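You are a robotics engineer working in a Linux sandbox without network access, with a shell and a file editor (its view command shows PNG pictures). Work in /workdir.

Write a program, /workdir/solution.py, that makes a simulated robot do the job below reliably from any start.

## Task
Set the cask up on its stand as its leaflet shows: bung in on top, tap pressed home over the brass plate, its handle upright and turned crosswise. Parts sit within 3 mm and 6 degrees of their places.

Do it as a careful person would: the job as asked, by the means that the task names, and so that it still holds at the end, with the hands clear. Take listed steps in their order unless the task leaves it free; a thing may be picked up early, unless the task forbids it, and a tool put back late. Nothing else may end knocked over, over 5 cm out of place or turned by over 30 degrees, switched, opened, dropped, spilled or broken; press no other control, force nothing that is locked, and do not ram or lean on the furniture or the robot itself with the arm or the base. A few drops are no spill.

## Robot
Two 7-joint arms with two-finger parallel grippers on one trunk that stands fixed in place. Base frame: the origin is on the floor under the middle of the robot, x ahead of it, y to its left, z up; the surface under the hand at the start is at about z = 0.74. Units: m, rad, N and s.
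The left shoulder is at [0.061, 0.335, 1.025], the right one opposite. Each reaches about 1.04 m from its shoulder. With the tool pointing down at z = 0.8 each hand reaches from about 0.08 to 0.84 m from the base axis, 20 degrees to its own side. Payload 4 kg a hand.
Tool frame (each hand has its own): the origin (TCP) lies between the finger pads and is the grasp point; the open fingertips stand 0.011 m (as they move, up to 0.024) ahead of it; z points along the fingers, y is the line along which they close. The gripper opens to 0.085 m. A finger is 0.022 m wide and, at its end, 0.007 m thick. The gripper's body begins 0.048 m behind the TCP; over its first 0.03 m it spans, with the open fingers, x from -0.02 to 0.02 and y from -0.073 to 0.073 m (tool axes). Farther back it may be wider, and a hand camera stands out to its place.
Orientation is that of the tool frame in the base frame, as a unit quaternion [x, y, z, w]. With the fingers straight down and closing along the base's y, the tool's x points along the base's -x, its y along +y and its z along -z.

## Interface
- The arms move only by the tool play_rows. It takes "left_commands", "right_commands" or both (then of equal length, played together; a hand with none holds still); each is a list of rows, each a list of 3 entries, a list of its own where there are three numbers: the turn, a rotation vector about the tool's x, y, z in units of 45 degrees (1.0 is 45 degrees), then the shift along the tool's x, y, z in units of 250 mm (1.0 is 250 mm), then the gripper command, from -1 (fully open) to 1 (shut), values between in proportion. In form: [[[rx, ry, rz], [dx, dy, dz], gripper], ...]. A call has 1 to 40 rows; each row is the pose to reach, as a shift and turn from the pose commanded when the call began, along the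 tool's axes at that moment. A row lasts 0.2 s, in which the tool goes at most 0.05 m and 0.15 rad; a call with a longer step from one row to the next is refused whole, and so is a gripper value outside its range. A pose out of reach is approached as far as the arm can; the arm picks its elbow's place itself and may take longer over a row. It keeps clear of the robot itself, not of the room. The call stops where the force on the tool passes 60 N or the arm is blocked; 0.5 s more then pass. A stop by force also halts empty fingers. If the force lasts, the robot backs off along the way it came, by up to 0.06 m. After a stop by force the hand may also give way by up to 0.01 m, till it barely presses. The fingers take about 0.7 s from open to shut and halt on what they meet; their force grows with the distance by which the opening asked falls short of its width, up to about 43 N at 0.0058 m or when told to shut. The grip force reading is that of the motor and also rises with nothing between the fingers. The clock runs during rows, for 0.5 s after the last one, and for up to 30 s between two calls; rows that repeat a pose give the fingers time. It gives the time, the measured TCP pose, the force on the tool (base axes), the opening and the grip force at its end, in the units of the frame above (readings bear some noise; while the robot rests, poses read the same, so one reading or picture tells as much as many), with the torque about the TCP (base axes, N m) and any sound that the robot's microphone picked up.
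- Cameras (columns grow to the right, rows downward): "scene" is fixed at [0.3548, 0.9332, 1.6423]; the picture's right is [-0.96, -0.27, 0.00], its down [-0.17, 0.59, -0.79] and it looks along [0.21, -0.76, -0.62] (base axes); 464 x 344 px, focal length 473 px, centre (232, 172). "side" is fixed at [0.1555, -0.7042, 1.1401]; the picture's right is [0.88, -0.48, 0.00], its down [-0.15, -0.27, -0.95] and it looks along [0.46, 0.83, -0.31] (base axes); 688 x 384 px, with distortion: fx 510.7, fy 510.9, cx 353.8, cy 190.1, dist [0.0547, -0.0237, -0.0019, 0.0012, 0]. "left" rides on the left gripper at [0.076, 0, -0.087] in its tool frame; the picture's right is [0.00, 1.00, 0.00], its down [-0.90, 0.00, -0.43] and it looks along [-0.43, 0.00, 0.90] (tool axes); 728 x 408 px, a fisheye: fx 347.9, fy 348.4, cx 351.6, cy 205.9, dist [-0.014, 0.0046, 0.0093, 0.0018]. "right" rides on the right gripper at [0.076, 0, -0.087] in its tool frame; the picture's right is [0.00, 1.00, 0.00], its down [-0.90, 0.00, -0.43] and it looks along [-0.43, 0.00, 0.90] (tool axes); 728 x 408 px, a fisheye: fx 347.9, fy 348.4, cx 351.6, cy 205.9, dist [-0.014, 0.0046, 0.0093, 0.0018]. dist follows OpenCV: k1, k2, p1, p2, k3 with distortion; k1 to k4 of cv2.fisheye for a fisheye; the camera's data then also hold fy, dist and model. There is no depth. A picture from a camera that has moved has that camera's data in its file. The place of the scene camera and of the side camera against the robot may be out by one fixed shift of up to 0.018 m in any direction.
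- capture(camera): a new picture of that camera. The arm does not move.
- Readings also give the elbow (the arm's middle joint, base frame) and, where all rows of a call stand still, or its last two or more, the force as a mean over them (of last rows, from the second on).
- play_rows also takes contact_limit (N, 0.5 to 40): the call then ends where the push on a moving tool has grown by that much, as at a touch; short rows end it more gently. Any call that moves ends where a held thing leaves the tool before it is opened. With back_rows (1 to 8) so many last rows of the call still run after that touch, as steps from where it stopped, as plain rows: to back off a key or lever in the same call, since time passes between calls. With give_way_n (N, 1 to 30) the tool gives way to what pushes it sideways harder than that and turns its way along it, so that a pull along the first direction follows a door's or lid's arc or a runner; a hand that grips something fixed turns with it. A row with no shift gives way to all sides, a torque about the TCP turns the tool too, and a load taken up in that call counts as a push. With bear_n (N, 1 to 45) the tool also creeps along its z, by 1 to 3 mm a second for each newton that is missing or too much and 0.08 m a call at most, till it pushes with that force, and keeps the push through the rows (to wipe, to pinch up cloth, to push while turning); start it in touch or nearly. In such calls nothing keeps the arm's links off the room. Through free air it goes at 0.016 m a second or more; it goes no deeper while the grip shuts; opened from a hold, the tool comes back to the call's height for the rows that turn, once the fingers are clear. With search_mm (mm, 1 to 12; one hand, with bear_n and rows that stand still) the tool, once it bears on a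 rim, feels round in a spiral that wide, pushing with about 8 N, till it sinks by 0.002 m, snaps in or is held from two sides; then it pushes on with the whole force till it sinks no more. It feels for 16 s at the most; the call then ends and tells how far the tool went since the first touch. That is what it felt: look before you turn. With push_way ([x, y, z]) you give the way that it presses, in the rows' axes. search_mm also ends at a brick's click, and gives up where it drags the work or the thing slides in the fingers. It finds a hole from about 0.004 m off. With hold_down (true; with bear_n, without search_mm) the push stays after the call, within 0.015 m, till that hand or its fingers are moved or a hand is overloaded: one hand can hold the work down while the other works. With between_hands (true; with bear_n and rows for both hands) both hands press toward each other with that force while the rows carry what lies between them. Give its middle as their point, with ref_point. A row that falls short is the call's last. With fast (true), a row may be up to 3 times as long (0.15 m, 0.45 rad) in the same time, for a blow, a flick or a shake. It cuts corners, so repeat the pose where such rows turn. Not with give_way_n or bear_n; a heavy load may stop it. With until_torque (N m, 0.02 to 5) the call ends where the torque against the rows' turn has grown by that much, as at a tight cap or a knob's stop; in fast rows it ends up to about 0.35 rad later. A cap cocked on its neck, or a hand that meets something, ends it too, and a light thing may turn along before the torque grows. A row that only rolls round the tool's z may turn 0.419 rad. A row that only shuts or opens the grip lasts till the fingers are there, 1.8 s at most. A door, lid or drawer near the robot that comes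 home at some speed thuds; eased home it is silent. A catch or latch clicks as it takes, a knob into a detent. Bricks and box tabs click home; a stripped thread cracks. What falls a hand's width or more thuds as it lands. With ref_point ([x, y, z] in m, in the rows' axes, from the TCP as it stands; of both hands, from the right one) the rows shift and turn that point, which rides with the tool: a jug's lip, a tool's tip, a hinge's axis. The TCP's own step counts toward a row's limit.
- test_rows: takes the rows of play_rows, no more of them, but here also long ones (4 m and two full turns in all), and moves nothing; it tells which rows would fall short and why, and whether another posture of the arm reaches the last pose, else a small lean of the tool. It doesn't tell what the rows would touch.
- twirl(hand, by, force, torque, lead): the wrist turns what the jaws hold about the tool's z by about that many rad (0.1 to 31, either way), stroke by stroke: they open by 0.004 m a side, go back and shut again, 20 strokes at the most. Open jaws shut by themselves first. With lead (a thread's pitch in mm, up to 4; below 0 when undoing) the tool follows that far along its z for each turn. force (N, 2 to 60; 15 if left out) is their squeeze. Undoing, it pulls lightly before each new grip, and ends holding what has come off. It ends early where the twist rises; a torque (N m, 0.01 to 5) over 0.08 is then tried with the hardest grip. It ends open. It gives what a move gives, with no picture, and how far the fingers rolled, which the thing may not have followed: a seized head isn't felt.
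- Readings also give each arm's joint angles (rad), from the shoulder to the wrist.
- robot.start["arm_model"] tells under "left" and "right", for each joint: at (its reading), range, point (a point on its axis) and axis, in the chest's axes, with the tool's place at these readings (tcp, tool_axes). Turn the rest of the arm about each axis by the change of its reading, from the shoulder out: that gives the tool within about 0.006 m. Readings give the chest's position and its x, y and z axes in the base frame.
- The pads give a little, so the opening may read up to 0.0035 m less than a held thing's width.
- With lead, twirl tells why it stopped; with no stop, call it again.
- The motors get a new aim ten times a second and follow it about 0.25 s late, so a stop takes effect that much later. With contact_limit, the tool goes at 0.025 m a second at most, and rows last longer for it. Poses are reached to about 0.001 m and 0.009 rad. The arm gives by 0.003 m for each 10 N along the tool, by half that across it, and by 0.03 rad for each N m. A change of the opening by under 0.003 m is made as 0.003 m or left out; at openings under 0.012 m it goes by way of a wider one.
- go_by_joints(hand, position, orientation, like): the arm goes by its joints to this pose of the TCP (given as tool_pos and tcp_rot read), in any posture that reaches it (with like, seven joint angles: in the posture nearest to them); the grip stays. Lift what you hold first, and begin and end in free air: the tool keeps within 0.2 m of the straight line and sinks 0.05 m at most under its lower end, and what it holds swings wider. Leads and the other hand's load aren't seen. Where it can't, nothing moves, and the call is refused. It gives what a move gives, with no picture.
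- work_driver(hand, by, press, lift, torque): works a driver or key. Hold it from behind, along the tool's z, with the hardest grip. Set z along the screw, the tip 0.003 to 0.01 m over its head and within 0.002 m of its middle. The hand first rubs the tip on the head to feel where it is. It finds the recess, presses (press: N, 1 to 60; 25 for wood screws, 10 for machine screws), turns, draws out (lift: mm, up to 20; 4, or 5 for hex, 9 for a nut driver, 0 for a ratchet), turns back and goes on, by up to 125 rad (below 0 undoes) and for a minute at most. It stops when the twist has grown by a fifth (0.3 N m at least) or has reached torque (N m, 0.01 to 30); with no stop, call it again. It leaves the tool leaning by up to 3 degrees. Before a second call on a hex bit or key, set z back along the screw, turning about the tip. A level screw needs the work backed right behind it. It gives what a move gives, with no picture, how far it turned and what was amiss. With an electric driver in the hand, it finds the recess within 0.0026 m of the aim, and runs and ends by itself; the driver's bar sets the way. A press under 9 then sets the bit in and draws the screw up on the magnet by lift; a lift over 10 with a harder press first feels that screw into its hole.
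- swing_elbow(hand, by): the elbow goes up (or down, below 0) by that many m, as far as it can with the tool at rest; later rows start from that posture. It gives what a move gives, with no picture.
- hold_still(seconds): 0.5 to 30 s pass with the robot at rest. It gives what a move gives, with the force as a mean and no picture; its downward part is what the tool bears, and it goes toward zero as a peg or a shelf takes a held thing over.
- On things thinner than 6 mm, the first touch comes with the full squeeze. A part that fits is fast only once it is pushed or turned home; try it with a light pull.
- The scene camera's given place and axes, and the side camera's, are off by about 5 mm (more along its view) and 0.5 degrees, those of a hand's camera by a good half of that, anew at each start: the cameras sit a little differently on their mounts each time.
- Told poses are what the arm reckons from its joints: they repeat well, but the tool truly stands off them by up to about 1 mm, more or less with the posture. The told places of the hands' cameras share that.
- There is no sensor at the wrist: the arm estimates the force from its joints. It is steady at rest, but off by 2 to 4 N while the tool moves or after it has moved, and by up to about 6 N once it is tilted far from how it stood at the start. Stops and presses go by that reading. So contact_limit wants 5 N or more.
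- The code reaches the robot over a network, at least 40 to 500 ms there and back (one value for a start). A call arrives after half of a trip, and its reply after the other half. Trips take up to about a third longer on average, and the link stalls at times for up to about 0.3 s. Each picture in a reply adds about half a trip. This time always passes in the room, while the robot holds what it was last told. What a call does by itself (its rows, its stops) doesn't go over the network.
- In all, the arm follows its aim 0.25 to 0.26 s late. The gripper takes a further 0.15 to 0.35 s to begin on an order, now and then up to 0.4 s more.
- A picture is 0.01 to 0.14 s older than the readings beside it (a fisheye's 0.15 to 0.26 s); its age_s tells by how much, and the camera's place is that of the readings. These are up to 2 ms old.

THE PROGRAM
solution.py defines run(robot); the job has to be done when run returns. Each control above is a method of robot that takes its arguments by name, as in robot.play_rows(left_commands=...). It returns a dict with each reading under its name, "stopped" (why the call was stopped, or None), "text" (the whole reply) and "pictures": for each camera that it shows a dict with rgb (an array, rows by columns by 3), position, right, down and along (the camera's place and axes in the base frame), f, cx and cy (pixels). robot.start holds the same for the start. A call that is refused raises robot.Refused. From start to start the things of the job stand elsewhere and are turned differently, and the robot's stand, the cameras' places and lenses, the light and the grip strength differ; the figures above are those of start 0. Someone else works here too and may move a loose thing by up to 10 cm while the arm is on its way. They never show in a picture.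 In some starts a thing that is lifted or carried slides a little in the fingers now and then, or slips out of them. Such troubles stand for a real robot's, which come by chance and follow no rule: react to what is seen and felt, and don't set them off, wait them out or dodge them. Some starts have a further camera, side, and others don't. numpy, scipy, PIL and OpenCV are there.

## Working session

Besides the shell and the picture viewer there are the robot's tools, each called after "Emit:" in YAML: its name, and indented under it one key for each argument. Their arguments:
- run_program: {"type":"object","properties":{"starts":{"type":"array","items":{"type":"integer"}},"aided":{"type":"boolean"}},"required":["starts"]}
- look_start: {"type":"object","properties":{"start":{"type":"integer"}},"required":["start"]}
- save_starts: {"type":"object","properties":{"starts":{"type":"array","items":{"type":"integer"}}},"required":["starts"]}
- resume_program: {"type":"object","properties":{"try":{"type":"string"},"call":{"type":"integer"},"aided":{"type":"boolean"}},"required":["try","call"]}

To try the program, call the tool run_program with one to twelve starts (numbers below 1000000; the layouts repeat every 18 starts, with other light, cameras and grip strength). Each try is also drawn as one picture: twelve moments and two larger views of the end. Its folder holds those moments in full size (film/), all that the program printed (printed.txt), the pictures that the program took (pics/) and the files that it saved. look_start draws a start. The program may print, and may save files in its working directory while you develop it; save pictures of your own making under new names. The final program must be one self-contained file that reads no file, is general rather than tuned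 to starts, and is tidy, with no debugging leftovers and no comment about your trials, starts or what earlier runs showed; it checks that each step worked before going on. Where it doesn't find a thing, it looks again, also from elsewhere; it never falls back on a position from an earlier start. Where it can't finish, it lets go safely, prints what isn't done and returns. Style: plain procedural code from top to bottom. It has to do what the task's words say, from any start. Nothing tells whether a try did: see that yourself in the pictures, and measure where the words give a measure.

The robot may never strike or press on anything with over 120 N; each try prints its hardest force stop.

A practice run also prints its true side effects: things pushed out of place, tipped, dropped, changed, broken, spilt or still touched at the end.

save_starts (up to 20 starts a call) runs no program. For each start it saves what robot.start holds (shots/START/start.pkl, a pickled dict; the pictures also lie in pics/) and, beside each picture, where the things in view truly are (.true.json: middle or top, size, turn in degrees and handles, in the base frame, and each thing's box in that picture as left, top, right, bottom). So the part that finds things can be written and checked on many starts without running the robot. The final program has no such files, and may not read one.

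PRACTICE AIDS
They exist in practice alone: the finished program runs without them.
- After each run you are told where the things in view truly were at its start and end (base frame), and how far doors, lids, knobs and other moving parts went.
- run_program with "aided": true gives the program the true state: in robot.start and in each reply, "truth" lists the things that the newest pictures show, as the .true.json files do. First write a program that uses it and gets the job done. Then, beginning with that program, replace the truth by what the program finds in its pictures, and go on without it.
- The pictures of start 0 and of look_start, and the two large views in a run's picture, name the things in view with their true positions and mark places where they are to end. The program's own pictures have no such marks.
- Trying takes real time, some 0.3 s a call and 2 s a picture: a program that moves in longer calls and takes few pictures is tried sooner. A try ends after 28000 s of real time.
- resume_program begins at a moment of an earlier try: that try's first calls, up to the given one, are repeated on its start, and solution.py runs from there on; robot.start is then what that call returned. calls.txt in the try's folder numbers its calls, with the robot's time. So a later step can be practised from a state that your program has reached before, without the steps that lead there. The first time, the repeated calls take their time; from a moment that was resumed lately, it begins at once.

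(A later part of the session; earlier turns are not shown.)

```bash
cd /workdir; cat src/g_find.py src/h_grasp.py
```

```text
# ---------------------------------------------------------------- looking round

def look_at(hand, target, yaw, lean, away):
    """A list with one picture of the target, or an empty one if the hand cannot get there."""
    pose = viewpoint(target, yaw, lean, away)
    while room_for(hand, pose) < 0.025 and pose[2, 3] < 1.1:
        pose = shift(0, 0, 0.02) @ pose
    way = route(hand, aim[hand], pose)
    if not reachable(hand, way):
        return []
    park(other(hand))
    move(hand, *way)
    return [look(hand)]


def look_round(target, away):
    """Pictures of a spot from three sides, as far as the arms reach."""
    nearer = next(iter(held), 'right' if target[1] < world['board'][1, 3] + 0.1 else 'left')
    views = []
    for hand in (nearer, other(nearer)):
        for yaw, lean in sorted(((15, 5), (95, 0), (175, -15)),
                                key=lambda v: abs(v[0] - abs(wrist_angles(hand, aim[hand])[0]))):
            views += look_at(hand, target, yaw * SIDE[hand], lean, away)
        if len(views) > 1:
            break
    return views


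def on_board(x, y, z=0.015):
    return apply(world['board'], vec(x, y, z))


def find(name, views=(), near=None):
    """Finds a part: in the given pictures, then in new ones near its last place, then all over the table."""
    spots = [on_board(x, y) for x, y in ((0, -0.26), (0, 0.26), (0, 0), (0.15, -0.42), (0.15, 0.42))]
    if near is not None:
        spots = [near] + sorted(spots, key=lambda spot: np.linalg.norm(spot - near))
    best = 0, world.get(name)
    for spot in spots:
        views = list(views) or look_round(vec(*spot[:2], 0.77), 0.32)
        support = search(views, name, spot - (0.24, 0.17, 0), spot + (0.24, 0.17, 0))
        if support < 0.72 and spot is near:
            support = search(views, name, spot - 0.06, spot + 0.06, askew=True) or support
        if 0 < support < 0.72:
            middle = world[name][:3, 3]
            views = look_round(middle, 0.22)
            support = search(views, name, middle - 0.025, middle + 0.025, askew=True)
        if support > best[0]:
            best = support, world[name]
        if support > 0.72:
            if name == 'cask':
                refit(views, name, loose(3, 1, 5, 3))
            return
        views = ()
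    if best[1] is not None:
        world[name] = best[1]
    if best[0] < 0.6:
        raise Trouble('the %s is nowhere to be seen' % name)


def find_board():
    """Finds the board with the plinth on it, from above."""
    for x, height in ((0.37, 1.09), (0.3, 1.12), (0.45, 1.1)):
        drive({hand: [shift(x, 0.05 + 0.19 * side, height) @ turn(Z, 8 * side) @ DOWN]
               for hand, side in SIDE.items()})
        views = [look(hand) for hand in SIDE]
        if search(views, 'plinth', (0.25, -0.25), (0.75, 0.35), 0.5):
            middle = world['plinth'][:3, 3]
            if search(views, 'board', middle - 0.02, middle + 0.02, 0.5) or search(views, 'board', middle - 0.12, middle + 0.12, 0.5):
                return views
    raise Trouble('the board and the plinth are nowhere to be seen')


def calibrate(hand, views):
    """Corrects a hand camera's mount from its pictures of the plinth and the board."""
    own = [view for view in views if view['hand'] == hand]
    for name, height in (('board', 0.005), ('plinth', 0.019)):
        world[name] = shift(*world[name][:2, 3], TABLE + height) @ turn(Z, heading(world[name]))
    fit(own, {'plinth': loose(5, 0, 0, 2), 'board': loose(5, 0.3, 0, 2)}, (12, 9, 6, 4, 3, 2, 2), calibrate=hand)


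def survey():
    """Calibrates both hand cameras and finds every part."""
    views = find_board()
    for hand, x, y, yaw, lean, away in (
            ('left', 0.06, 0.1, 10, 20, 0.42), ('left', 0, 0.04, 90, 0, 0.3), ('left', 0, 0.04, 170, -10, 0.3),
            ('right', 0.06, -0.16, -10, 20, 0.4), ('right', 0.02, -0.22, -90, 0, 0.33),
            ('right', 0.06, -0.22, -180, -15, 0.33), ('right', 0, 0, -170, -10, 0.26),
            ('right', 0, 0, -90, 0, 0.26), ('right', 0, 0, -10, 0, 0.26)):
        views += look_at(hand, on_board(x, y), yaw, lean, away)
    calibrate('left', views)
    by_left = world['plinth']
    calibrate('right', views)
    bias['left'] = world['plinth'][:3, 3] - by_left[:3, 3]
    aim['left'] = shift(bias['left']) @ aim['left']
    if search(views, 'leaflet', on_board(0.18, -0.25), on_board(0.36, 0.25), 0.6) < 0.6:
        world['leaflet'] = world['board'] @ shift(0.22, 0, -0.005)
    usual = {'cask': (0, 0.22), 'first cradle': (0.105, -0.2), 'second cradle': (0.03, -0.2), 'tap': (-0.089, -0.16)}
    missing = [name for name, place in usual.items()
               if search(views, name, on_board(*place) - 0.012, on_board(*place) + 0.012) < 0.7]
    for name in missing:
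        world.pop(name, None)
    for name in missing + ['bung', 'handle']:
        if search(views, name, on_board(-0.2, -0.42), on_board(0.2, 0.42)) < 0.72:
            doubted.add(name)
    if 'cask' in world:
        refit(views, 'cask', loose(3, 1, 5, 3))


# ---------------------------------------------------------------- taking a part

# where the pads can take a part: the closing axis, the point between them and the width there
GRIPS = {
    'cradle': [(X, (0, 0, -0.006), 0.012), (Z, (0, 0, -0.011), 0.04)],
    'tap': [(Y, (-0.018, 0, 0), 0.022), (Z, (-0.018, 0, 0), 0.022), (X, (0, 0, 0), 0.058)],
    'handle': [(Y, (0, 0, 0.0162), 0.0355), (X, (0, 0, 0.0162), 0.0126)],
    'bung': [(turn(Z, angle)[:3, 0], (0, 0, 0.0063), 0.032) for angle in range(0, 180, 15)],
}


def awkwardness(hand, pose):
    """A cost for holding the hand in that pose; infinite beyond the wrist's range."""
    lean = np.degrees(np.arccos(np.clip(-pose[2, 2], -1, 1)))
    if lean > 62:
        return np.inf
    yaw = wrist_angles(hand, pose)[0] * SIDE[hand]
    if not -25 < yaw < 245:
        return np.inf
    return (lean / 30) ** 2 + max(0, abs(yaw - 100) - 85) / 40 + 4 * max(0, SIDE[hand] * (0.2 - pose[1, 3]))


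def grip_frames(name):
    """The ways to point a hand at a part: tool axes at the point between the pads, and the width."""
    for axis, middle, span in GRIPS[kind(name)]:
        for closing in (axis, -axis):
            for angle in np.add.outer((0, 90, 180, 270), (0, 10, 20, 30, 45, 60, 70, 80)).ravel():
                fingers = apply(turn(closing, angle), X if axis[2] else Z)
                frame = shift(middle)
                frame[:3, :3] = np.c_[np.cross(closing, fingers), closing, fingers]
                yield frame, span


def snugness(pose, opening, ignore=()):
    """The tightness of a hand's way in to a pose, along its fingers."""
    return tightness(*[gaps(pose @ shift(0, 0, -back), opening, ignore) for back in (0, 0.015, 0.035)])


def grip_options(name, frame, span):
    """The clear ways to take a part along a grip frame: cost, tool pose in the part's frame, opening."""
    options = []
    for depth in (0.009, 0.006, 0.003):
        for aside in (0, 0.004, -0.004, 0.0075, -0.0075) if kind(name) != 'bung' else (0,):
            hold = frame @ shift(aside, 0, depth - finger_reach(span))
            for margin in (0.008, 0.004):
                cost = snugness(world[name] @ hold, span + 2 * margin)
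                if cost < np.inf:
                    options.append((cost + 150 * (0.009 - depth) + 60 * abs(aside), hold, span + 2 * margin))
                if cost < 0.5:
                    break
    return options


def choose_grasp(name, goals, best_yaw=None):
    """The best grasp that takes a part to one of the goals: hand, grasp, width, opening, goal; or None."""
    frames, options, queue = list(grip_frames(name)), {}, []
    for index, (frame, _) in enumerate(frames):
        for hand in SIDE:
            first = awkwardness(hand, world[name] @ frame)
            for goal in goals if first < np.inf else ():
                cost = first + awkwardness(hand, goal @ frame) + 0.4 * setbacks.count(due()) * chance.random()
                if cost < np.inf:
                    if best_yaw is not None:
                        cost += abs(wrist_angles(hand, goal @ frame)[0] * SIDE[hand] - best_yaw) / 50
                    queue.append((cost, chance.random(), hand, index, goal, None))
    heapq.heapify(queue)
    tests = 0
    while queue and tests < 30 and len(options) < 120:
        cost, _, hand, index, goal, option = heapq.heappop(queue)
        frame, span = frames[index]
        if option is None:
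            if index not in options:
                options[index] = grip_options(name, frame, span)
            best = np.inf
            for candidate in sorted(options[index], key=lambda o: o[0]):
                if candidate[0] < best:
                    total = candidate[0] + snugness(goal @ candidate[1], span + 0.008, [name])
                    if total < best:
                        best, option = total, candidate
            if option is not None:
                heapq.heappush(queue, (cost + best, chance.random(), hand, index, goal, option))
        else:
            tests += 1
            _, hold, opening = option
            ends = [[shift(0, 0, 0.08) @ pose @ hold, pose @ hold] for pose in (world[name], goal)]
            if reachable(hand, ends[0] + ends[0][:1] + ends[1]):
                return hand, inverse(hold), span, opening, goal
    return None


def confirm(views, name, freedom):
    """Corrects a part's pose from pictures, or reports that it is no longer where they should show it."""
    if not refit(views, name, freedom) and sum(len(visible_outline(v, name, world[name])[0]) for v in views) > 20:
        doubted.add(name)
        raise Trouble('the %s is not where it was' % name)


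def check_neighbours(view, name):
    """Makes sure that the other loose parts in the picture have stayed where they were."""
    for neighbour in STEPS:
        near = np.linalg.norm(world[neighbour][:3, 3] - world[name][:3, 3]) < 0.2
        if near and neighbour != name and neighbour not in done:
            if len(visible_outline(view, neighbour, world[neighbour])[0]) > 40:
                before = world[neighbour]
                if not refit([view], neighbour, loose(2, 0.3, 0.3, 3), 0.35):
                    doubted.add(neighbour)
                    raise Trouble('the %s is not where it was' % neighbour)
                world[neighbour] = before


def pick(name, hand, grasp, span, opening):
    """Takes hold of a part as planned."""
    planned = world[name]
    park(other(hand))
    asked[hand] = opening
    travel(hand, planned @ inverse(grasp) @ shift(0, 0, -0.05))
    views = [look(hand)]
    confirm(views, name, loose(3, 0.5, 1, 4))
    check_neighbours(views[0], name)
    target = world[name] @ inverse(grasp)
    if apart(planned, world[name])[0] > 0.008 or snugness(target, opening) == np.inf:
        raise Trouble('the %s stands a little otherwise than planned' % name)
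    move(hand, target @ shift(0, 0, -0.035), target, pace=0.015)
    views.append(look(hand))
    confirm(views, name, loose(1, 1, 0.5, 2))
    settle(hand, world[name] @ inverse(grasp), 0.0005)
    slack = difference(grasp, inverse(tool(hand)) @ world[name])
    jaws(hand, 0)
    if abs(width(hand) - span) > 0.004:
        doubted.add(name)
        raise Trouble('the fingers did not close on the %s' % name)
    held[hand] = name, nudged(grasp, slack * (1, 0, 1, 0, 1, 0)), span


def lift(hand):
    move(hand, shift(0, 0, 0.035) @ aim[hand], pace=0.01)


def check_grip(hand, views):
    """Measures how the held part sits between the pads, from pictures taken as the hand now stands."""
    name, _, span = held[hand]
    expected, axes = world[name], block_diag(*[tool(hand)[:3, :3]] * 2)
    firm = np.diag([0.0004, 0.0003, 0.0004, 0.004, 0.012, 0.004])
    slack = np.diag([0.0005 if len(views) == 1 else 0.003, 0.0004, 0.003, 0.006, 0.06, 0.006])
    best = fit(views, {name: axes @ firm}, (3, 2, 2))[name] + (0.1 if len(views) == 1 else -0.05), world[name]
    for x, z, angle in product((0, -0.005, 0.005), (0, 0.004, 0.008, -0.004), (0, -0.2, 0.2)):
        if best[0] > 0.86:
            break
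        world[name] = nudged(expected, axes @ vec(x, 0, z, 0, angle, 0))
        support = fit(views, {name: axes @ slack}, (8, 5, 3, 2, 2))[name] - 0.02 * np.count_nonzero((x, z, angle))
        best = max(best, (support, world[name]), key=lambda result: result[0])
    world[name] = best[1] if best[0] > 0.5 else expected
    held[hand] = name, inverse(tool(hand)) @ world[name], span


def let_go(hand):
    """Opens the fingers a little and draws the hand back along them. Returns a picture from there."""
    span = held.pop(hand)[2]
    jaws(hand, span + 0.009)
    move(hand, tool(hand) @ shift(0, 0, -0.015), pace=0.008)
    move(hand, aim[hand] @ shift(0, 0, -0.035), pace=0.02)
    return look(hand)


def advance(hand, way, length, lag=0.004):
    """Feels the hand along a way in short steps, till it lags behind its aim. Returns how far it went."""
    start, start_aim = tool(hand)[:3, 3], aim[hand]
    for sent in np.linspace(0, length, 1 + int(np.ceil(length / 0.004)))[1:]:
        if not drive({hand: [shift(sent * way) @ start_aim]}, pace=0.002):
            raise Trouble('the %s arm was stopped: %s' % (hand, now['stopped']))
        gone = (tool(hand)[:3, 3] - start) @ way
        if sent - gone > lag:
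            break
    return gone


def free_spot(name):
    """A roomy place on the board, not far from the part."""
    grid = np.stack(np.meshgrid(np.arange(-0.11, 0.12, 0.01), np.arange(-0.33, 0.34, 0.01), [0.012]), -1).reshape(-1, 3)
    spots = apply(world['board'], grid)
    room = np.min([box_distance(grid, *fixture) for fixture in FIXTURES]
                  + [distance(thing, apply(inverse(pose), spots)) - 0.02 * (thing in ('plinth', 'cask'))
                     for thing, pose in world.items() if thing not in (name, 'board')], 0)
    away = np.linalg.norm(spots - world[name][:3, 3], axis=1) + np.abs(spots[:, 0] - 0.5)
    return spots[np.argmax(np.minimum(room, SIZE[kind(name)] + 0.03) - 0.04 * away)] - 0.007 * Z


def resting_poses(name, rest):
    """The poses in which a part can lie in that way on a free spot."""
    spot = free_spot(name) + rest[1] * Z
    return [placed(turn(Z, yaw) @ rest[0] @ twin, spot) for yaw in range(0, 360, 30) for twin in TWINS[kind(name)][:2]]


def put_down(hand, goal):
    """Sets the held part down in that pose."""
    name = held[hand][0]
    travel(hand, shift(0, 0, 0.03) @ goal @ inverse(held[hand][1]), pace=0.025)
    check_grip(hand, [look(hand)])
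    above = shift(0, 0, 0.005) @ goal @ inverse(held[hand][1])
    move(hand, above, pace=0.01)
    settle(hand, above, 0.0006)
    advance(hand, -Z, 0.012, 0.002)
    confirm([let_go(hand)], name, loose(3, 0.5, 2, 4))


def put_away(hand):
    """Sets the held part down on a free spot, in the handiest way that its grasp allows."""
    name, grasp, _ = held[hand]
    for rest in RESTS[kind(name)]:
        goals = resting_poses(name, rest)
        costs = [awkwardness(hand, goal @ inverse(grasp)) for goal in goals]
        for index in np.argsort(costs)[:12]:
            pose = goals[index] @ inverse(grasp)
            if costs[index] + snugness(pose, width(hand) + 0.008, [name]) < np.inf:
                if reachable(hand, route(hand, aim[hand], pose)):
                    put_down(hand, goals[index])
                    return
    raise Trouble('there is no place to put the %s down' % name)


def set_aside(name):
    """Moves a part to a free spot, as nearly upright as one grasp allows; or else the part that hems it in."""
    neighbours = sorted((np.linalg.norm(world[part][:3, 3] - world[name][:3, 3]), part)
                        for part in STEPS if part not in done and part != 'cask')
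    for part in [part for away, part in neighbours if away < 0.1]:
        for rest in RESTS[kind(part)]:
            plan = choose_grasp(part, resting_poses(part, rest))
            if plan:
                pick(part, *plan[:4])
                lift(plan[0])
                put_down(plan[0], plan[4])
                return
    doubted.add(name)
    raise Trouble('there is no way to take the %s' % name)
```

```bash
cd /workdir; cat src/i_fit.py
```

```text
# ---------------------------------------------------------------- fitting a part

# the points round its aim at which a part is tried in its hole, in mm
PROBES = [(0, 0), (0, 0)] + [(r * np.cos(a), r * np.sin(a)) for r, n in ((0.6, 6), (1.2, 6), (1.8, 8))
                             for a in np.arange(n) * 2 * np.pi / n]
# how a part is felt in: from what depth it is surely in its hole, the lag allowed, the aim past its place
FEEL = {'cradle': (0.0065, 0.004, 0.006), 'tap': (0.0095, 0.004, 0.006),
        'handle': (0.012, 0.0018, -0.0005), 'bung': (0.0045, 0.003, 0.002)}


def seat(name):
    """A part's place. The tap belongs level, even where the cask has rolled a little."""
    host, place = STEPS[name]
    return world[host] @ turn(X, -roll(world[host]) if name == 'tap' else 0) @ place


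def misfit(name):
    """How far a part is from its place, in m and degrees."""
    if name == 'bung':
        cosine = world[name][:3, 2] @ seat(name)[:3, 2]
        return apart(world[name], seat(name))[0], np.degrees(np.arccos(np.clip(cosine, -1, 1)))
    return min((apart(world[name] @ twin, seat(name)) for twin in TWINS[kind(name)]), key=lambda off: off[1])


def is_seated(name):
    """Whether a part sits well within what is allowed; the cask is judged where the other parts join it."""
    off, angle = misfit(name)
    if name in snapped:
        return is_engaged(name)
    if name == 'cask':
        joints = vec((-0.088, 0, 0), (0, 0, 0.054), (0, 0, 0))
        off = np.linalg.norm(apply(world[name], joints) - apply(seat(name), joints), axis=1).max()
    if name == 'bung':
        off = max(off, world[name][2, 3] - seat(name)[2, 3] + 0.0012)
    ease = min(4, setbacks.count(name))
    return off < 0.002 + 0.00015 * ease and angle < 3.5 + 0.3 * ease


def is_engaged(name):
    """Whether a part sticks in its hole, wholly or in part."""
    axis, depth = ENTRY[kind(name)]
    offset = apply(inverse(seat(name)), world[name][:3, 3])
    return (-0.004 < -offset @ axis < depth - 0.002 and np.linalg.norm(np.cross(offset, axis)) < 0.004
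            and world[name][:3, :3] @ axis @ (seat(name)[:3, :3] @ axis) > 0.97)


def awaits_press(name):
    """Whether the tap or the bung sticks in its hole, turned as it should be, and is still to be pressed."""
    if name in done or not is_engaged(name):
        return False
    turned = abs((roll(inverse(seat(name)) @ world[name]) + 90) % 180 - 90)
    return name == 'bung' or name in snapped or turned < 2.2 + 0.4 * min(4, setbacks.count(name))


def measure_in_place(views, name):
    """Measures a part that should be in its hole; it cannot be deeper in than its place."""
    world[name], axis = seat(name), ENTRY[kind(name)][0]
    about = np.abs(axis) * (name in ('tap', 'handle'))
    confirm(views, name, np.diag(np.r_[0.0007 + 0.0025 * np.abs(axis), 0.015 + 0.09 * about]))
    beyond = apply(inverse(seat(name)), world[name][:3, 3]) @ axis
    world[name] = shift(-max(0, beyond) * seat(name)[:3, :3] @ axis) @ world[name]


def tick_off(name):
    done[name] = inverse(world[STEPS[name][0]]) @ world[name]


def check_seat(name):
    """Ticks a part's step off if it sits right, and takes it back if not."""
    tick_off(name)
    if not is_seated(name):
        del done[name]
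        raise Trouble('the %s does not sit right' % name)


def inspect():
    """Looks at the cask from three sides, and takes back the step of a part that is off."""
    views = look_round(world['cask'][:3, 3] - 0.04 * world['cask'][:3, 0], 0.24)
    confirm(views, 'plinth', loose(2, 0.5, 0.1, 1))
    confirm(views, 'cask', loose(3, 0.5, 2, 1))
    fitted = [name for name in ('tap', 'handle', 'bung') if name in done]
    for name in fitted:
        measure_in_place(views, name)
    for name in fitted + ['cask']:
        check_seat(name)


def entering(hand, twin, out, aside=(0, 0)):
    """The tool pose at which the held part is that far out of its place, and aside (mm) of its line."""
    name, grasp, _ = held[hand]
    axis = ENTRY[kind(name)][0]
    offset = -out * axis + (aside[0] * Y + aside[1] * np.cross(axis, Y)) / 1000
    return seat(name) @ shift(offset) @ twin @ inverse(grasp)


def overlooking(hand, pose):
    """A pose above and beside the given one, from which the fingers do not hide what lies under that."""
    forward = -unit(pose[:3, 0] * (1, 1, 0))
    return shift(0.06 * forward + 0.035 * SIDE[hand] * np.cross(Z, forward) + 0.08 * Z) @ pose


def stand_by(hand):
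    """Brings the other hand to where it sees the held part from the side. Returns whether it got there."""
    helper, target = other(hand), world[held[hand][0]][:3, 3]
    across = (wrist_angles(hand, aim[hand])[0] * SIDE[helper] + 45) % 180 - 45
    asked[helper] = 0.02
    for yaw, tilt, away in product((np.clip(across, 5, 95), 50), (30, 20), (0.2, 0.24)):
        pose = turn(Z, yaw * SIDE[helper]) @ turn(X, -tilt * SIDE[helper]) @ DOWN
        sight = unit(vec(-0.25, -0.7 * SIDE[helper], 1))
        pose = placed(pose, target - apply(pose, vec(0.076, 0, -0.087) + away * sight))
        if room_for(helper, pose) > 0.015:
            way = route(helper, aim[helper], pose)
            if reachable(helper, way):
                move(helper, *way)
                return True
    return False


def side_view(hand, host):
    """A picture by the other hand, its place corrected so that it shows the host where this hand saw it."""
    view, known = look(other(hand)), world[host]
    seen = refit([view], host, loose(2, 2, 0.05, 0.05))
    view['told'] = shift(known[:3, 3] - world[host][:3, 3]) @ view['told']
    world[host] = known
    return [view] if seen else []


def line_up(hand, twin):
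    """Brings the held part before its hole and measures both, each from two places."""
    name = held[hand][0]
    host, depth = STEPS[name][0], ENTRY[kind(name)][1]
    travel(hand, overlooking(hand, entering(hand, twin, depth + 0.014)), pace=0.025)
    views = [look(hand)]
    confirm(views, host, loose(3, 1, 1, 2))
    check_grip(hand, views)
    near = entering(hand, twin, depth + 0.014)
    move(hand, placed(near, (*near[:2, 3], aim[hand][2, 3])), near, pace=0.015)
    beside = stand_by(hand)
    views.append(look(hand))
    confirm(views, host, loose(2, 1.5, 1, 1))
    check_grip(hand, views[1:] + (side_view(hand, host) if beside else []))
    if snugness(entering(hand, twin, 0), width(hand) + 0.004, [name]) == np.inf:
        raise Trouble('the %s has slid too far in the fingers' % name)


def feel_in(hand, twin, probes):
    """Tries the held part in its hole at one point after another. Returns whether it went in."""
    name = held[hand][0]
    (axis, depth), (sure, lag, past) = ENTRY[kind(name)], FEEL[kind(name)]
    way = seat(name)[:3, :3] @ axis
    for aside in probes:
        start = entering(hand, twin, depth + 0.003, aside)
        move(hand, start, pace=0.005)
        settle(hand, start, 0.00025)
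        if advance(hand, way, 0.003 + depth + past, lag) > 0.003 + sure:
            return True
        move(hand, shift(-0.002 * way) @ start, pace=0.005)
    return False


def back_stop(hand):
    """Sets a hand's open fingers behind the cask's far rim."""
    frame = level(world['cask']) @ shift(0.075, 0, 0)
    way, tilts = frame[:3, 0], np.roll((35, 50, 20), -setbacks.count('tap'))
    asked[hand] = 0.076
    for lean, tilt in product((8, 4, 0), tilts):
        pose = frame @ turn(X, -tilt * SIDE[hand]) @ turn(Y, lean) @ DOWN @ shift(-0.011, 0, -0.014)
        behind = shift(0.012 * way) @ pose
        above = route(hand, aim[hand], behind @ shift(0, 0, -0.07))
        if reachable(hand, above + [behind, pose]):
            move(hand, *above)
            brace(hand, 45 * way)
            move(hand, behind, shift(0.004 * way) @ pose, pace=0.015)
            advance(hand, -way, 0.005, 0.002)
            return
    raise Trouble('the %s hand cannot get behind the cask' % hand)


def withdraw(helper):
    """Takes the hand away from behind the cask."""
    move(helper, shift(0.012 * world['cask'][:3, 0]) @ tool(helper), pace=0.006)
    move(helper, aim[helper] @ shift(0, 0, -0.07))
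    raise_elbow(helper)


def insert(hand, twin):
    """Brings the held part into its hole, with the other hand behind the cask if it is the tap."""
    name = held[hand][0]
    lift(hand)
    for probes in (PROBES[:4], PROBES[:8], PROBES[8:14], PROBES[14:]):
        line_up(hand, twin)
        if name == 'tap':
            back_stop(other(hand))
        if feel_in(hand, twin, probes):
            return
        if name == 'tap':
            withdraw(other(hand))
        park(other(hand))
        move(hand, entering(hand, twin, ENTRY[kind(name)][1] + 0.014), pace=0.01)
    raise Trouble('the %s does not go into its hole' % name)


def set_right(hand, twin):
    """Turns a held part that is in its hole already to its place, and feels it home."""
    name = held[hand][0]
    axis = ENTRY[kind(name)][0]
    way = seat(name)[:3, :3] @ axis
    if name == 'tap':
        back_stop(other(hand))
    twist = difference(world[name], seat(name) @ twin)
    turned = nudged(world[name], np.r_[0, 0, 0, (twist[3:] @ way) * way]) @ inverse(held[hand][1])
    drive({hand: [nudged(aim[hand], difference(tool(hand), turned))]}, pace=0.005)
    _, lag, past = FEEL[name]
    advance(hand, way, max(0.001, twist[:3] @ way + past), lag)


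def fit_part(name):
    """Takes a part and puts it into its place, or sets it right where it is in its hole already."""
    host, engaged = STEPS[name][0], name in ('tap', 'handle') and is_engaged(name)
    goals = [seat(name) @ twin for twin in TWINS[kind(name)]]
    if engaged:
        goals = [min(goals, key=lambda goal: apart(goal, world[name])[1])]
    plan = choose_grasp(name, goals, 90 if kind(name) == 'cradle' else 5)
    if not plan and engaged:
        doubted.update((host, name))
        raise Trouble('there is no way to take the %s' % name)
    if not plan:
        set_aside(name)
        return
    hand, twin = plan[0], inverse(seat(name)) @ plan[4]
    pick(name, *plan[:4])
    (set_right if engaged else insert)(hand, twin)
    drive({hand: [tool(hand)]}, pace=0.003)
    if name == 'tap':
        withdraw(other(hand))
    park(other(hand))
    views = [let_go(hand)]
    move(hand, shift(0, 0, 0.03) @ aim[hand], overlooking(hand, shift(0, 0, -0.04) @ aim[hand]), pace=0.025)
    views.append(look(hand))
    for thing in ['plinth'] + ['cask'] * ('cask' in done) + ['tap'] * (name == 'handle'):
        confirm(views, thing, loose(2, 0.5, 0.1 if thing == 'plinth' else 2, 1))
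    measure_in_place(views, name)
    if name not in PRESSED:
        check_seat(name)
    elif not awaits_press(name):
        raise Trouble('the %s is not well in its hole' % name)


# ---------------------------------------------------------------- pressing home

def onward(hand, anchor, way, step):
    """The next aim of a pressing hand: a step further along the way, and back toward the anchor's line."""
    twist = 0.7 * difference(tool(hand), anchor)
    twist[:3] += (step - twist[:3] @ way) * way
    return nudged(aim[hand], twist)


def squeeze_tap():
    """Closes both hands in on the tap and the cask, about the cask's place, till the tap snaps or they can no more."""
    way = level(world['cask'])[:3, 0]
    anchor = {hand: tool(hand) for hand in SIDE}
    middle = apply(seat('cask'), -0.0168 * X)
    for _ in range(26):
        left, right = tool('left')[:3, 3], tool('right')[:3, 3]
        common = np.clip(0.6 * (middle - (left + right) / 2) @ way, -0.001, 0.001)
        moving = drive({hand: [onward(hand, anchor[hand], way, common - 0.002 * side)]
                        for hand, side in SIDE.items()}, pace=0.001)
        if 'tap' in snapped or not moving or -force('right') @ way > 52 or (left - right) @ way < 0.195:
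            break
    drive({hand: [tool(hand)] for hand in SIDE}, pace=0.003)


def press_tap():
    """Presses the tap home with the right hand's shut fingers while the left holds the cask against it."""
    frame = placed(level(world['cask']), apply(world['tap'], -0.029 * X))
    way = frame[:3, 0]
    asked['right'] = 0
    for tilt in np.roll((45, 35, 55), -(setbacks.count('tap') // 2)):
        pose = frame @ turn(X, tilt) @ DOWN @ shift(0.011, 0, -0.008)
        before = shift(-0.012 * way) @ pose
        if reachable('right', [before @ shift(0, 0, -0.06), before, pose]):
            break
    park('left')
    travel('right', before @ shift(0, 0, -0.06))
    brace('right', -45 * way)
    back_stop('left')
    move('right', before, pace=0.015)
    settle('right', shift(-0.004 * way) @ pose, 0.0005)
    advance('right', way, 0.012, 0.003)
    squeeze_tap()
    move('right', shift(-0.012 * way) @ tool('right'), pace=0.006)
    withdraw('left')
    move('right', aim['right'] @ shift(0, 0, -0.07))
    raise_elbow('right')
    world['cask'] = placed(world['cask'], seat('cask')[:3, 3])
    if 'tap' not in snapped and setbacks.count('tap') < 5:
        doubted.update(('cask', 'tap'))
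        raise Trouble('the tap has not snapped home')
    tick_off('tap')
    inspect()


def press_bung():
    """Presses the bung home with a hand's shut fingers."""
    hand = min(SIDE, key=lambda h: apart(aim[h], world['bung'])[0])
    top = apply(world['bung'], 0.0148 * Z)
    pose = shift(top + finger_reach(0) * Z) @ turn(Z, 20 * SIDE[hand]) @ DOWN
    asked[hand] = 0
    park(other(hand))
    travel(hand, shift(0, 0, 0.03) @ pose)
    move(hand, shift(0, 0, 0.004) @ pose, pace=0.01)
    anchor, enough = tool(hand), force(hand)[2] + (44 if 'bung' in setbacks else 32)
    for _ in range(18):
        if not drive({hand: [onward(hand, anchor, -Z, 0.003)]}, pace=0.0015) or force(hand)[2] > enough:
            break
    move(hand, tool(hand), shift(0, 0, 0.04) @ pose, pace=0.006)
    world['bung'] = seat('bung')
    tick_off('bung')
```

```bash
cd /workdir; cat src/j_cask.py src/k_main.py; cat w/hook.py
```

```text
# ---------------------------------------------------------------- carrying the cask

def level(pose):
    """The cask's pose without its roll."""
    return placed(turn(Z, heading(pose)), pose[:3, 3])


def roll(pose):
    return np.degrees(np.arctan2(pose[2, 1], pose[2, 2]))


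def cupping(frame, away):
    """The poses of both hands under the cask's flanks, that far from its axis."""
    return {hand: frame @ shift(0, side * away, -0.006) @ turn(X, -37 * side) @ turn(Z, 90 * side) @ DOWN
            for hand, side in SIDE.items()}


def shifted(change, poses):
    return {hand: change @ pose for hand, pose in poses.items()}


def move_both(*stages, pace=0.04):
    """Moves both hands in step. Where the cask slips between them, they press again and go on."""
    for _ in range(5):
        pressing = {hand: aim[hand][:3, 3] - tool(hand)[:3, 3] for hand in SIDE}
        if drive({hand: [stage[hand] for stage in stages] for hand in SIDE}, pace):
            return
        stopped = now['stopped']
        drive({hand: [shift(pressing[hand]) @ aim[hand]] for hand in SIDE}, 0.005)
        if 'left the tool' not in stopped:
            break
    raise Trouble('the arms were stopped: %s' % stopped)


def squeeze():
    """How hard the hands press toward each other."""
    return (force('left') - force('right')) @ unit(tool('left')[:3, 3] - tool('right')[:3, 3]) / 2


def even_out(frame, tighter=0.0):
    """Corrects both aims till the hands stand evenly about the frame, or closes them in by tighter."""
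    across = frame[:3, 1]
    errors = {hand: pose[:3, 3] - tool(hand)[:3, 3] for hand, pose in cupping(frame, 0).items()}
    common = 0 if tighter else (errors['left'] + errors['right']) @ across / 2
    move_both({hand: shift(errors[hand] + (common - side * tighter - errors[hand] @ across) * across) @ aim[hand]
               for hand, side in SIDE.items()}, pace=0.003)


def cupping_frame():
    """The lowest frame in which both hands have room under the cask; None after clearing a part away."""
    spin = np.clip(roll(world['cask']) / 2, -18, 18) if misfit('cask')[0] < 0.015 else 0
    options = []
    for higher, along in product((0, 0.005), (0, 0.004, -0.004)):
        frame = level(world['cask']) @ turn(X, spin) @ shift(along, 0, higher)
        rooms = [gaps(shift(0, 0, up) @ pose, 0.036, ['cask'])
                 for pose in cupping(frame, 0.081).values() for up in (0, 0.03)]
        for name in STEPS:
            if name not in done and min(room.get(name, 1) for room in rooms) < 0.004:
                set_aside(name)
                return None
        options.append((min(0.002, *[gap for room in rooms for gap in room.values()]) - 0.1 * higher - 0.1 * abs(along), frame))
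    return max(options, key=lambda option: option[0])[1]


def cup_cask(frame):
    """Takes the cask between both hands. Returns the frame in which they hold it."""
    asked.update(left=0.036, right=0.036)
    planned = world['cask']
    above = shifted(shift(0, 0, 0.08), cupping(frame, 0.085))
    ways = {hand: route(hand, aim[hand], above[hand]) for hand in SIDE}
    move_both(*[{hand: ways[hand][k] for hand in SIDE} for k in range(len(ways['left']))])
    views = [look(hand) for hand in SIDE]
    confirm(views, 'cask', loose(3, 1, 5, 3))
    for view in views:
        check_neighbours(view, 'cask')
    if apart(level(planned), level(world['cask']))[0] > 0.005:
        raise Trouble('the cask lies a little otherwise than planned')
    frame, planned = level(world['cask']) @ inverse(level(planned)) @ frame, world['cask']
    move_both(shifted(shift(0, 0, 0.05), cupping(frame, 0.083)), cupping(frame, 0.081), pace=0.02)
    confirm([look(hand) for hand in SIDE], 'cask', loose(1, 0.5, 0.1, 0.3))
    if apart(planned, world['cask'])[0] > 0.004:
        raise Trouble('the cask has moved')
    idle = squeeze()
    move_both(cupping(frame, 0.073), pace=0.003)
    for _ in range(9):
        even_out(frame, 0.003)
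        if squeeze() - idle > 14:
            return frame
    doubted.add('cask')
    raise Trouble('the hands did not meet the cask')


def bear(frame, change, pace=0.007):
    """Moves the cask and the frame in which the hands hold it. Returns the new frame and pictures from there."""
    move_both(shifted(change, aim), pace=pace)
    even_out(change @ frame)
    world['cask'] = change @ world['cask']
    views = [look(hand) for hand in SIDE]
    refit(views, 'cask', loose(3, 4, 2, 2))
    if squeeze() < 6:
        doubted.add('cask')
        raise Trouble('the cask has slipped out of the hands')
    return change @ frame, views


def toward_seat(frame, gap):
    """The change that brings the borne cask that high over its place, rolled upright as far as the hands can."""
    spin = np.clip(roll(frame) - roll(world['cask']), -18, 18) - roll(frame)
    return shift(0, 0, gap) @ level(seat('cask')) @ turn(X, spin) @ inverse(level(world['cask']))


def lay_down():
    """Lowers the cask till the hands no longer bear it, and takes them away."""
    middle = world['cask'][:3, 3]
    floor = seat('cask')[2, 3] if misfit('cask')[0] < 0.05 else ground(middle[None])[0] + RESTS['cask'][0][1]
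    borne = force('left')[2] + force('right')[2]
    for _ in np.arange(floor - 0.003, middle[2], 0.002):
        move_both(shifted(shift(0, 0, -0.002), aim), pace=0.002)
        if force('left')[2] + force('right')[2] - borne > 7:
            break
    world['cask'] = placed(world['cask'], (*middle[:2], floor))
    across = unit((tool('left')[:3, 3] - tool('right')[:3, 3]) * (1, 1, 0))
    for away in (0.0005, 0.011):
        move_both({hand: shift(side * away * across) @ tool(hand) for hand, side in SIDE.items()}, pace=0.004)
    move_both({hand: shift(0.004 * side * across + 0.07 * Z) @ aim[hand] for hand, side in SIDE.items()}, pace=0.02)


def carry_cask():
    """Lifts the cask with both hands and lays it into the cradles, bung hole up."""
    frame = cupping_frame()
    if frame is None:
        return
    gap = 0.036 if misfit('cask')[0] > 0.015 else 0.008
    frame = cup_cask(frame)
    try:
        frame, views = bear(frame, shift(0, 0, seat('cask')[2, 3] + gap - world['cask'][2, 3]))
        for gap in (gap, 0.007, 0.004):
            frame, views = bear(frame, toward_seat(frame, gap), 0.007 if gap > 0.01 else 0.004)
            refit(views, 'plinth', loose(3, 0.5, 0.1, 1))
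    finally:
        if squeeze() > 6:
            lay_down()
    views = [look(hand) for hand in SIDE]
    confirm(views, 'cask', loose(2, 1, 4, 1))
    confirm(views, 'plinth', loose(2, 0.5, 0.1, 1))
    check_seat('cask')


# ---------------------------------------------------------------- the job

def back_off():
    """Frees both hands from whatever they were doing. A part stays held only where it hangs free."""
    for hand in SIDE:
        if hand in held:
            name, _, span = held[hand]
            jaws(hand, 0)
            if abs(width(hand) - span) > 0.004 or is_engaged(name):
                doubted.add(held.pop(hand)[0])
        if hand not in held and asked[hand] == 0:
            jaws(hand, min(WIDE, width(hand) + 0.009))
        if tool(hand)[2, 3] < 0.95:
            drive({hand: [tool(hand) @ shift(0, 0, -0.04)]}, pace=0.01)


def find_in_place(views, name):
    """Looks for a part in its place, where it may stand out or be turned. Returns whether it is there."""
    axis = ENTRY.get(kind(name), [Z])[0]
    best = 0, world[name]
    for out, angle in product((0, 0.008), range(0, 180, 20) if name in ('tap', 'handle') else (0,)):
        world[name] = seat(name) @ shift(-out * axis) @ turn(axis, angle)
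        best = max(best, (fit(views, {name: loose(2, 3, 4, 6)}, (9, 6, 4, 2, 2))[name], world[name]),
                   key=lambda result: result[0])
    world[name] = best[1]
    return refit(views, name, loose(1, 1, 3, 2), 0.7)


def review(name):
    """Finds a part again whose place is in doubt: in its place, where it was, or elsewhere."""
    if name not in world:
        find(name)
        return
    last = world[name]
    views = look_round(vec(*last[:2, 3], min(last[2, 3], 0.8)), 0.28)
    if name in STEPS and np.linalg.norm(last[:3, 3] - seat(name)[:3, 3]) < 0.08:
        for host in ('plinth', 'cask', 'tap'):
            if host != name and (host == 'plinth' or host in done):
                refit(views, host, loose(5, 1, 0.1 if host == 'plinth' else 3, 3))
        if find_in_place(views, name):
            if not is_seated(name):
                done.pop(name, None)
            return
    world[name] = last
    done.pop(name, None)
    if not refit(views, name, loose(3, 1, 2, 4), 0.72):
        find(name, views, last[:3, 3])


def next_step():
    """Does what is due. Returns whether the whole job was seen to be done."""
    if 'leaflet' not in world:
        survey()
    for name, (host, _) in STEPS.items():
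        if name in done and name != 'cask':
            world[name] = world[host] @ done[name]
    for name in sorted(doubted):
        review(name)
        doubted.discard(name)
    for hand in list(held):
        put_away(hand)
    waiting = [name for name in STEPS if name not in done]
    strays = [name for name in waiting[1:] if name != 'cask' and not is_engaged(name)
              and ground(world[name][None, :3, 3])[0] > TABLE + 0.02]
    if strays:
        set_aside(strays[0])
    elif not waiting:
        inspect()
        return True
    elif awaits_press('tap'):
        press_tap()
    elif awaits_press('bung'):
        press_bung()
    elif waiting[0] == 'cask':
        carry_cask()
    else:
        fit_part(waiting[0])
    return False


def run(interface):
    global robot
    robot = interface
    note(robot.start)
    for hand in SIDE:
        bias[hand], mount[hand], asked[hand] = np.zeros(3), np.eye(4), WIDE
        aim[hand] = tool(hand)
    finished = False
    for _ in range(50):
        try:
            finished = next_step()
        except (Trouble, robot.Refused) as trouble:
            print('Trying again:', trouble)
            setbacks.append(due())
            back_off()
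        if finished or setbacks.count(due()) > 9:
            break
    for action, hand in [(put_away, hand) for hand in held] + [(park, hand) for hand in SIDE]:
        try:
            action(hand)
        except (Trouble, robot.Refused) as trouble:
            print(trouble)
            back_off()
    left_over = [name for name in STEPS if name not in done] + ['last check']
    print('The cask is set up.' if finished else 'Not done: ' + ', '.join(left_over))


import pickle as _pk, time, traceback
_n=[0]; LOG=open('log.txt','w',buffering=1)
def L(*a): print('%.0f'%now.get('clock',0),*a,file=LOG)
def r1(v,k=1000): return np.round(np.asarray(v)*k,1).tolist()
_look=look
def look(hand):
    v=_look(hand); r=robot.cap; p=r['pictures'][hand]; v['truth']=r.get('truth'); v['n']=_n[0]
    _pk.dump({'pic':{'rgb':cv2.imencode('.png',p['rgb'])[1]},'view':{k:x for k,x in v.items() if k!='image'},'bias':dict(bias),'truth':r.get('truth'),'world':dict(world),'mount':dict(mount),'held':dict(held),'clock':now['clock']},open('v%03d.pkl'%_n[0],'wb'))
    _n[0]+=1
    return v
def vs_truth(views,name):
    T=[t for v in views for t in v['truth'] or [] if t['name'].split()[-1]==kind(name)]
    if not T: return ''
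    t=min(T[::-1],key=lambda t:round(np.linalg.norm(world[name][:3,3]-t['centre']),2))
    return 'err %s tilt %s'%(r1(world[name][:3,3]-t['centre']),t['tilt'])
def ps(T): return '%s %s'%(np.round(T[:3,3]*1000,1).tolist(),np.round(np.degrees(Rotation.from_matrix(T[:3,:3]).as_rotvec()),1).tolist())
def tw(t): return '%s %s'%(r1(t[:3]),r1(t[3:],57.3))
def extra(r): return [l for l in r['text'].split('\n') if not l.startswith(('left_','right_','chest','clock')) and 'joints allow' not in l and l.strip()]
class Spy:
    def __init__(s,r): s.r=r; s.start=r.start; s.Refused=r.Refused; s.last=''; s.calls=0
    def __getattr__(s,n):
        f=getattr(s.r,n)
        def g(**k):
            try: o=f(**k)
            except s.Refused as e: L('REFUSED',n,e); raise
            s.calls+=1
            if n=='capture': s.cap=o
            if n=='test_rows': s.last=o['text']
            elif n!='capture':
                x=[l[:150] for l in o['text'].split('\n') if l.startswith(('heard','stopped'))]
                if x or o['stopped']: L('    !!',s.calls,x,o['stopped'])
            return o
        return g
def wrap(name,after=None,before=None):
    f=globals()[name]
    def g(*a,**k):
        b=before(*a,**k) if before else None; t=time.time()
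        o=f(*a,**k)
        if after: L(after(o,b,time.time()-t,*a,**k))
        return o
    globals()[name]=g
_fit=fit; LAST={}
def fit(*a,**k):
    s=_fit(*a,**k); LAST.update(s); return s
wrap('search',lambda o,b,t,views,name,*a,**k:'  search %s: %.2f (%d views, %.0fs)'%(name,o,len(views),t))
wrap('refit',lambda o,b,t,views,name,*a,**k:'  refit %s v%s %s %.2f d %s %s'%(name,[v['n'] for v in views][-3:],o,LAST.get(name,0),tw(difference(b,world[name])),vs_truth(views,name)),lambda views,name,*a,**k:world[name])
wrap('choose_grasp',lambda o,b,t,name,*a:'plan %s %.0fs '%(name,t)+('none' if not o else '%s open %.0f hold %s pick yaw %.0f %s goal yaw %.0f %s'%(o[0],o[3]*1000,r1(inverse(o[1])[:3,3]),*[x for P in(world[name],o[4]) for y,l in [wrist_angles(o[0],P@inverse(o[1]))] for x in (y,r1(l[:2],57.3))])))
wrap('check_grip',lambda o,b,t,hand,views:'  grip v%s %.2f %.0fs w %.1f d %s %s'%([v['n'] for v in views],LAST[held[hand][0]],t,1000*width(hand),tw(difference(b,held[hand][1])),vs_truth(views,held[hand][0])),lambda hand,views:held[hand][1])
wrap('advance',lambda o,b,t,hand,way,length,*a:'  advance %s gone %.1f of %.1f lag %s F %s moved %s'%(hand,o*1000,length*1000,r1(aim[hand][:3,3]-tool(hand)[:3,3]),r1(force(hand),1),r1(tool(hand)[:3,3]-b[:3,3])),lambda hand,*a:tool(hand))
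wrap('misfit',lambda o,b,t,name:'MISFIT %s %.1f mm %.1f deg %s'%(name,o[0]*1000,o[1],r1(apply(inverse(seat(name)),world[name][:3,3]))))
wrap('reachable',lambda o,b,t,hand,poses:'  reach %s %s'%(hand,o or robot.last[:200]))
VERB=[False]
_drive=drive
def drive(ways,pace=0.04,rest=0):
    o=_drive(ways,pace,rest)
    if len(ways)==2 and pace<0.01: L('    two',*['%s p %s lag %s F %s'%(h[0],r1(tool(h)[:3,3]),r1(aim[h][:3,3]-tool(h)[:3,3]),r1(force(h),1)) for h in SIDE])
    return o
_print=print
def print(*a,**k):
    if 'file' not in k: L('PRINT',*a)
    _print(*a,**k)
_run=run
def run(r):
    t=time.time()
    try: _run(Spy(r))
    except Exception: L(traceback.format_exc()); print('CRASH',traceback.format_exc()[-600:])
    print('%.0f s robot, %.0f s real, done %s setbacks %s'%(now['clock'],time.time()-t,len(done),setbacks))
def truth_line(v):
    T={}
    for t in v.get('truth') or []: T.setdefault(t['name'].split()[-1][:4],[]).append(t)
    if 'plin' not in T: return ''
    B=T['plin'][0]['centre']
    return 'B %s y%.0f | '%([round(c*1000) for c in B[:2]],T['plin'][0]['yaw'])+' '.join('%s%s y%.0f t%.0f'%(n,[round((c-b)*1000) for c,b in zip(t['centre'],B[:2]+[0])],t['yaw'],t['tilt']) for n in ('cask','tap','hand','bung') for t in T.get(n,[]) if np.linalg.norm(np.subtract(t['centre'],B))<0.17 and t['centre'][2]>0.82)
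wrap('measure_in_place',lambda o,b,t,views,name:'SEATED %s %s'%(name,truth_line(views[-1])))
_ph=squeeze_tap
def capy(hand,d):
    P,A_,tcp=arm_axes(hand,vec(*now[hand+'_joint angles'])); u=np.cross(A_,tcp-P)@d; g=np.cross(A_,(tcp+P[5])/2-P)@(-12*Z)
    return [round((9-np.sign(u[i])*g[i])/(abs(u[i])+1e-3)) for i in (4,5)]
def squeeze_tap():
    FS.clear(); c=capy('right',-X),capy('left',X); _ph(); L('PRESS snap',bool(snapped),'forces',FS[-5:],'cap',c)
FS=[]
_note=note
def note(r):
    _note(r)
    if 'left_wrist_force' in r: FS.append((round(r['right_wrist_force'][0]),round(r['left_wrist_force'][0])))

wrap('raise_elbow',lambda o,b,t,hand:'  elbow %s %s -> %s q %s'%(hand,b,now[hand+'_elbow'],now[hand+'_joint angles']),lambda hand:now[hand+'_elbow'])
wrap('press_bung',lambda o,b,t:'BUNG pressed, max F %s'%max(FZ[-22:]))
FZ=[]
_note2=note
def note(r):
    _note2(r)
    if 'left_wrist_force' in r: FZ.append(max(r['right_wrist_force'][2],r['left_wrist_force'][2]))
```

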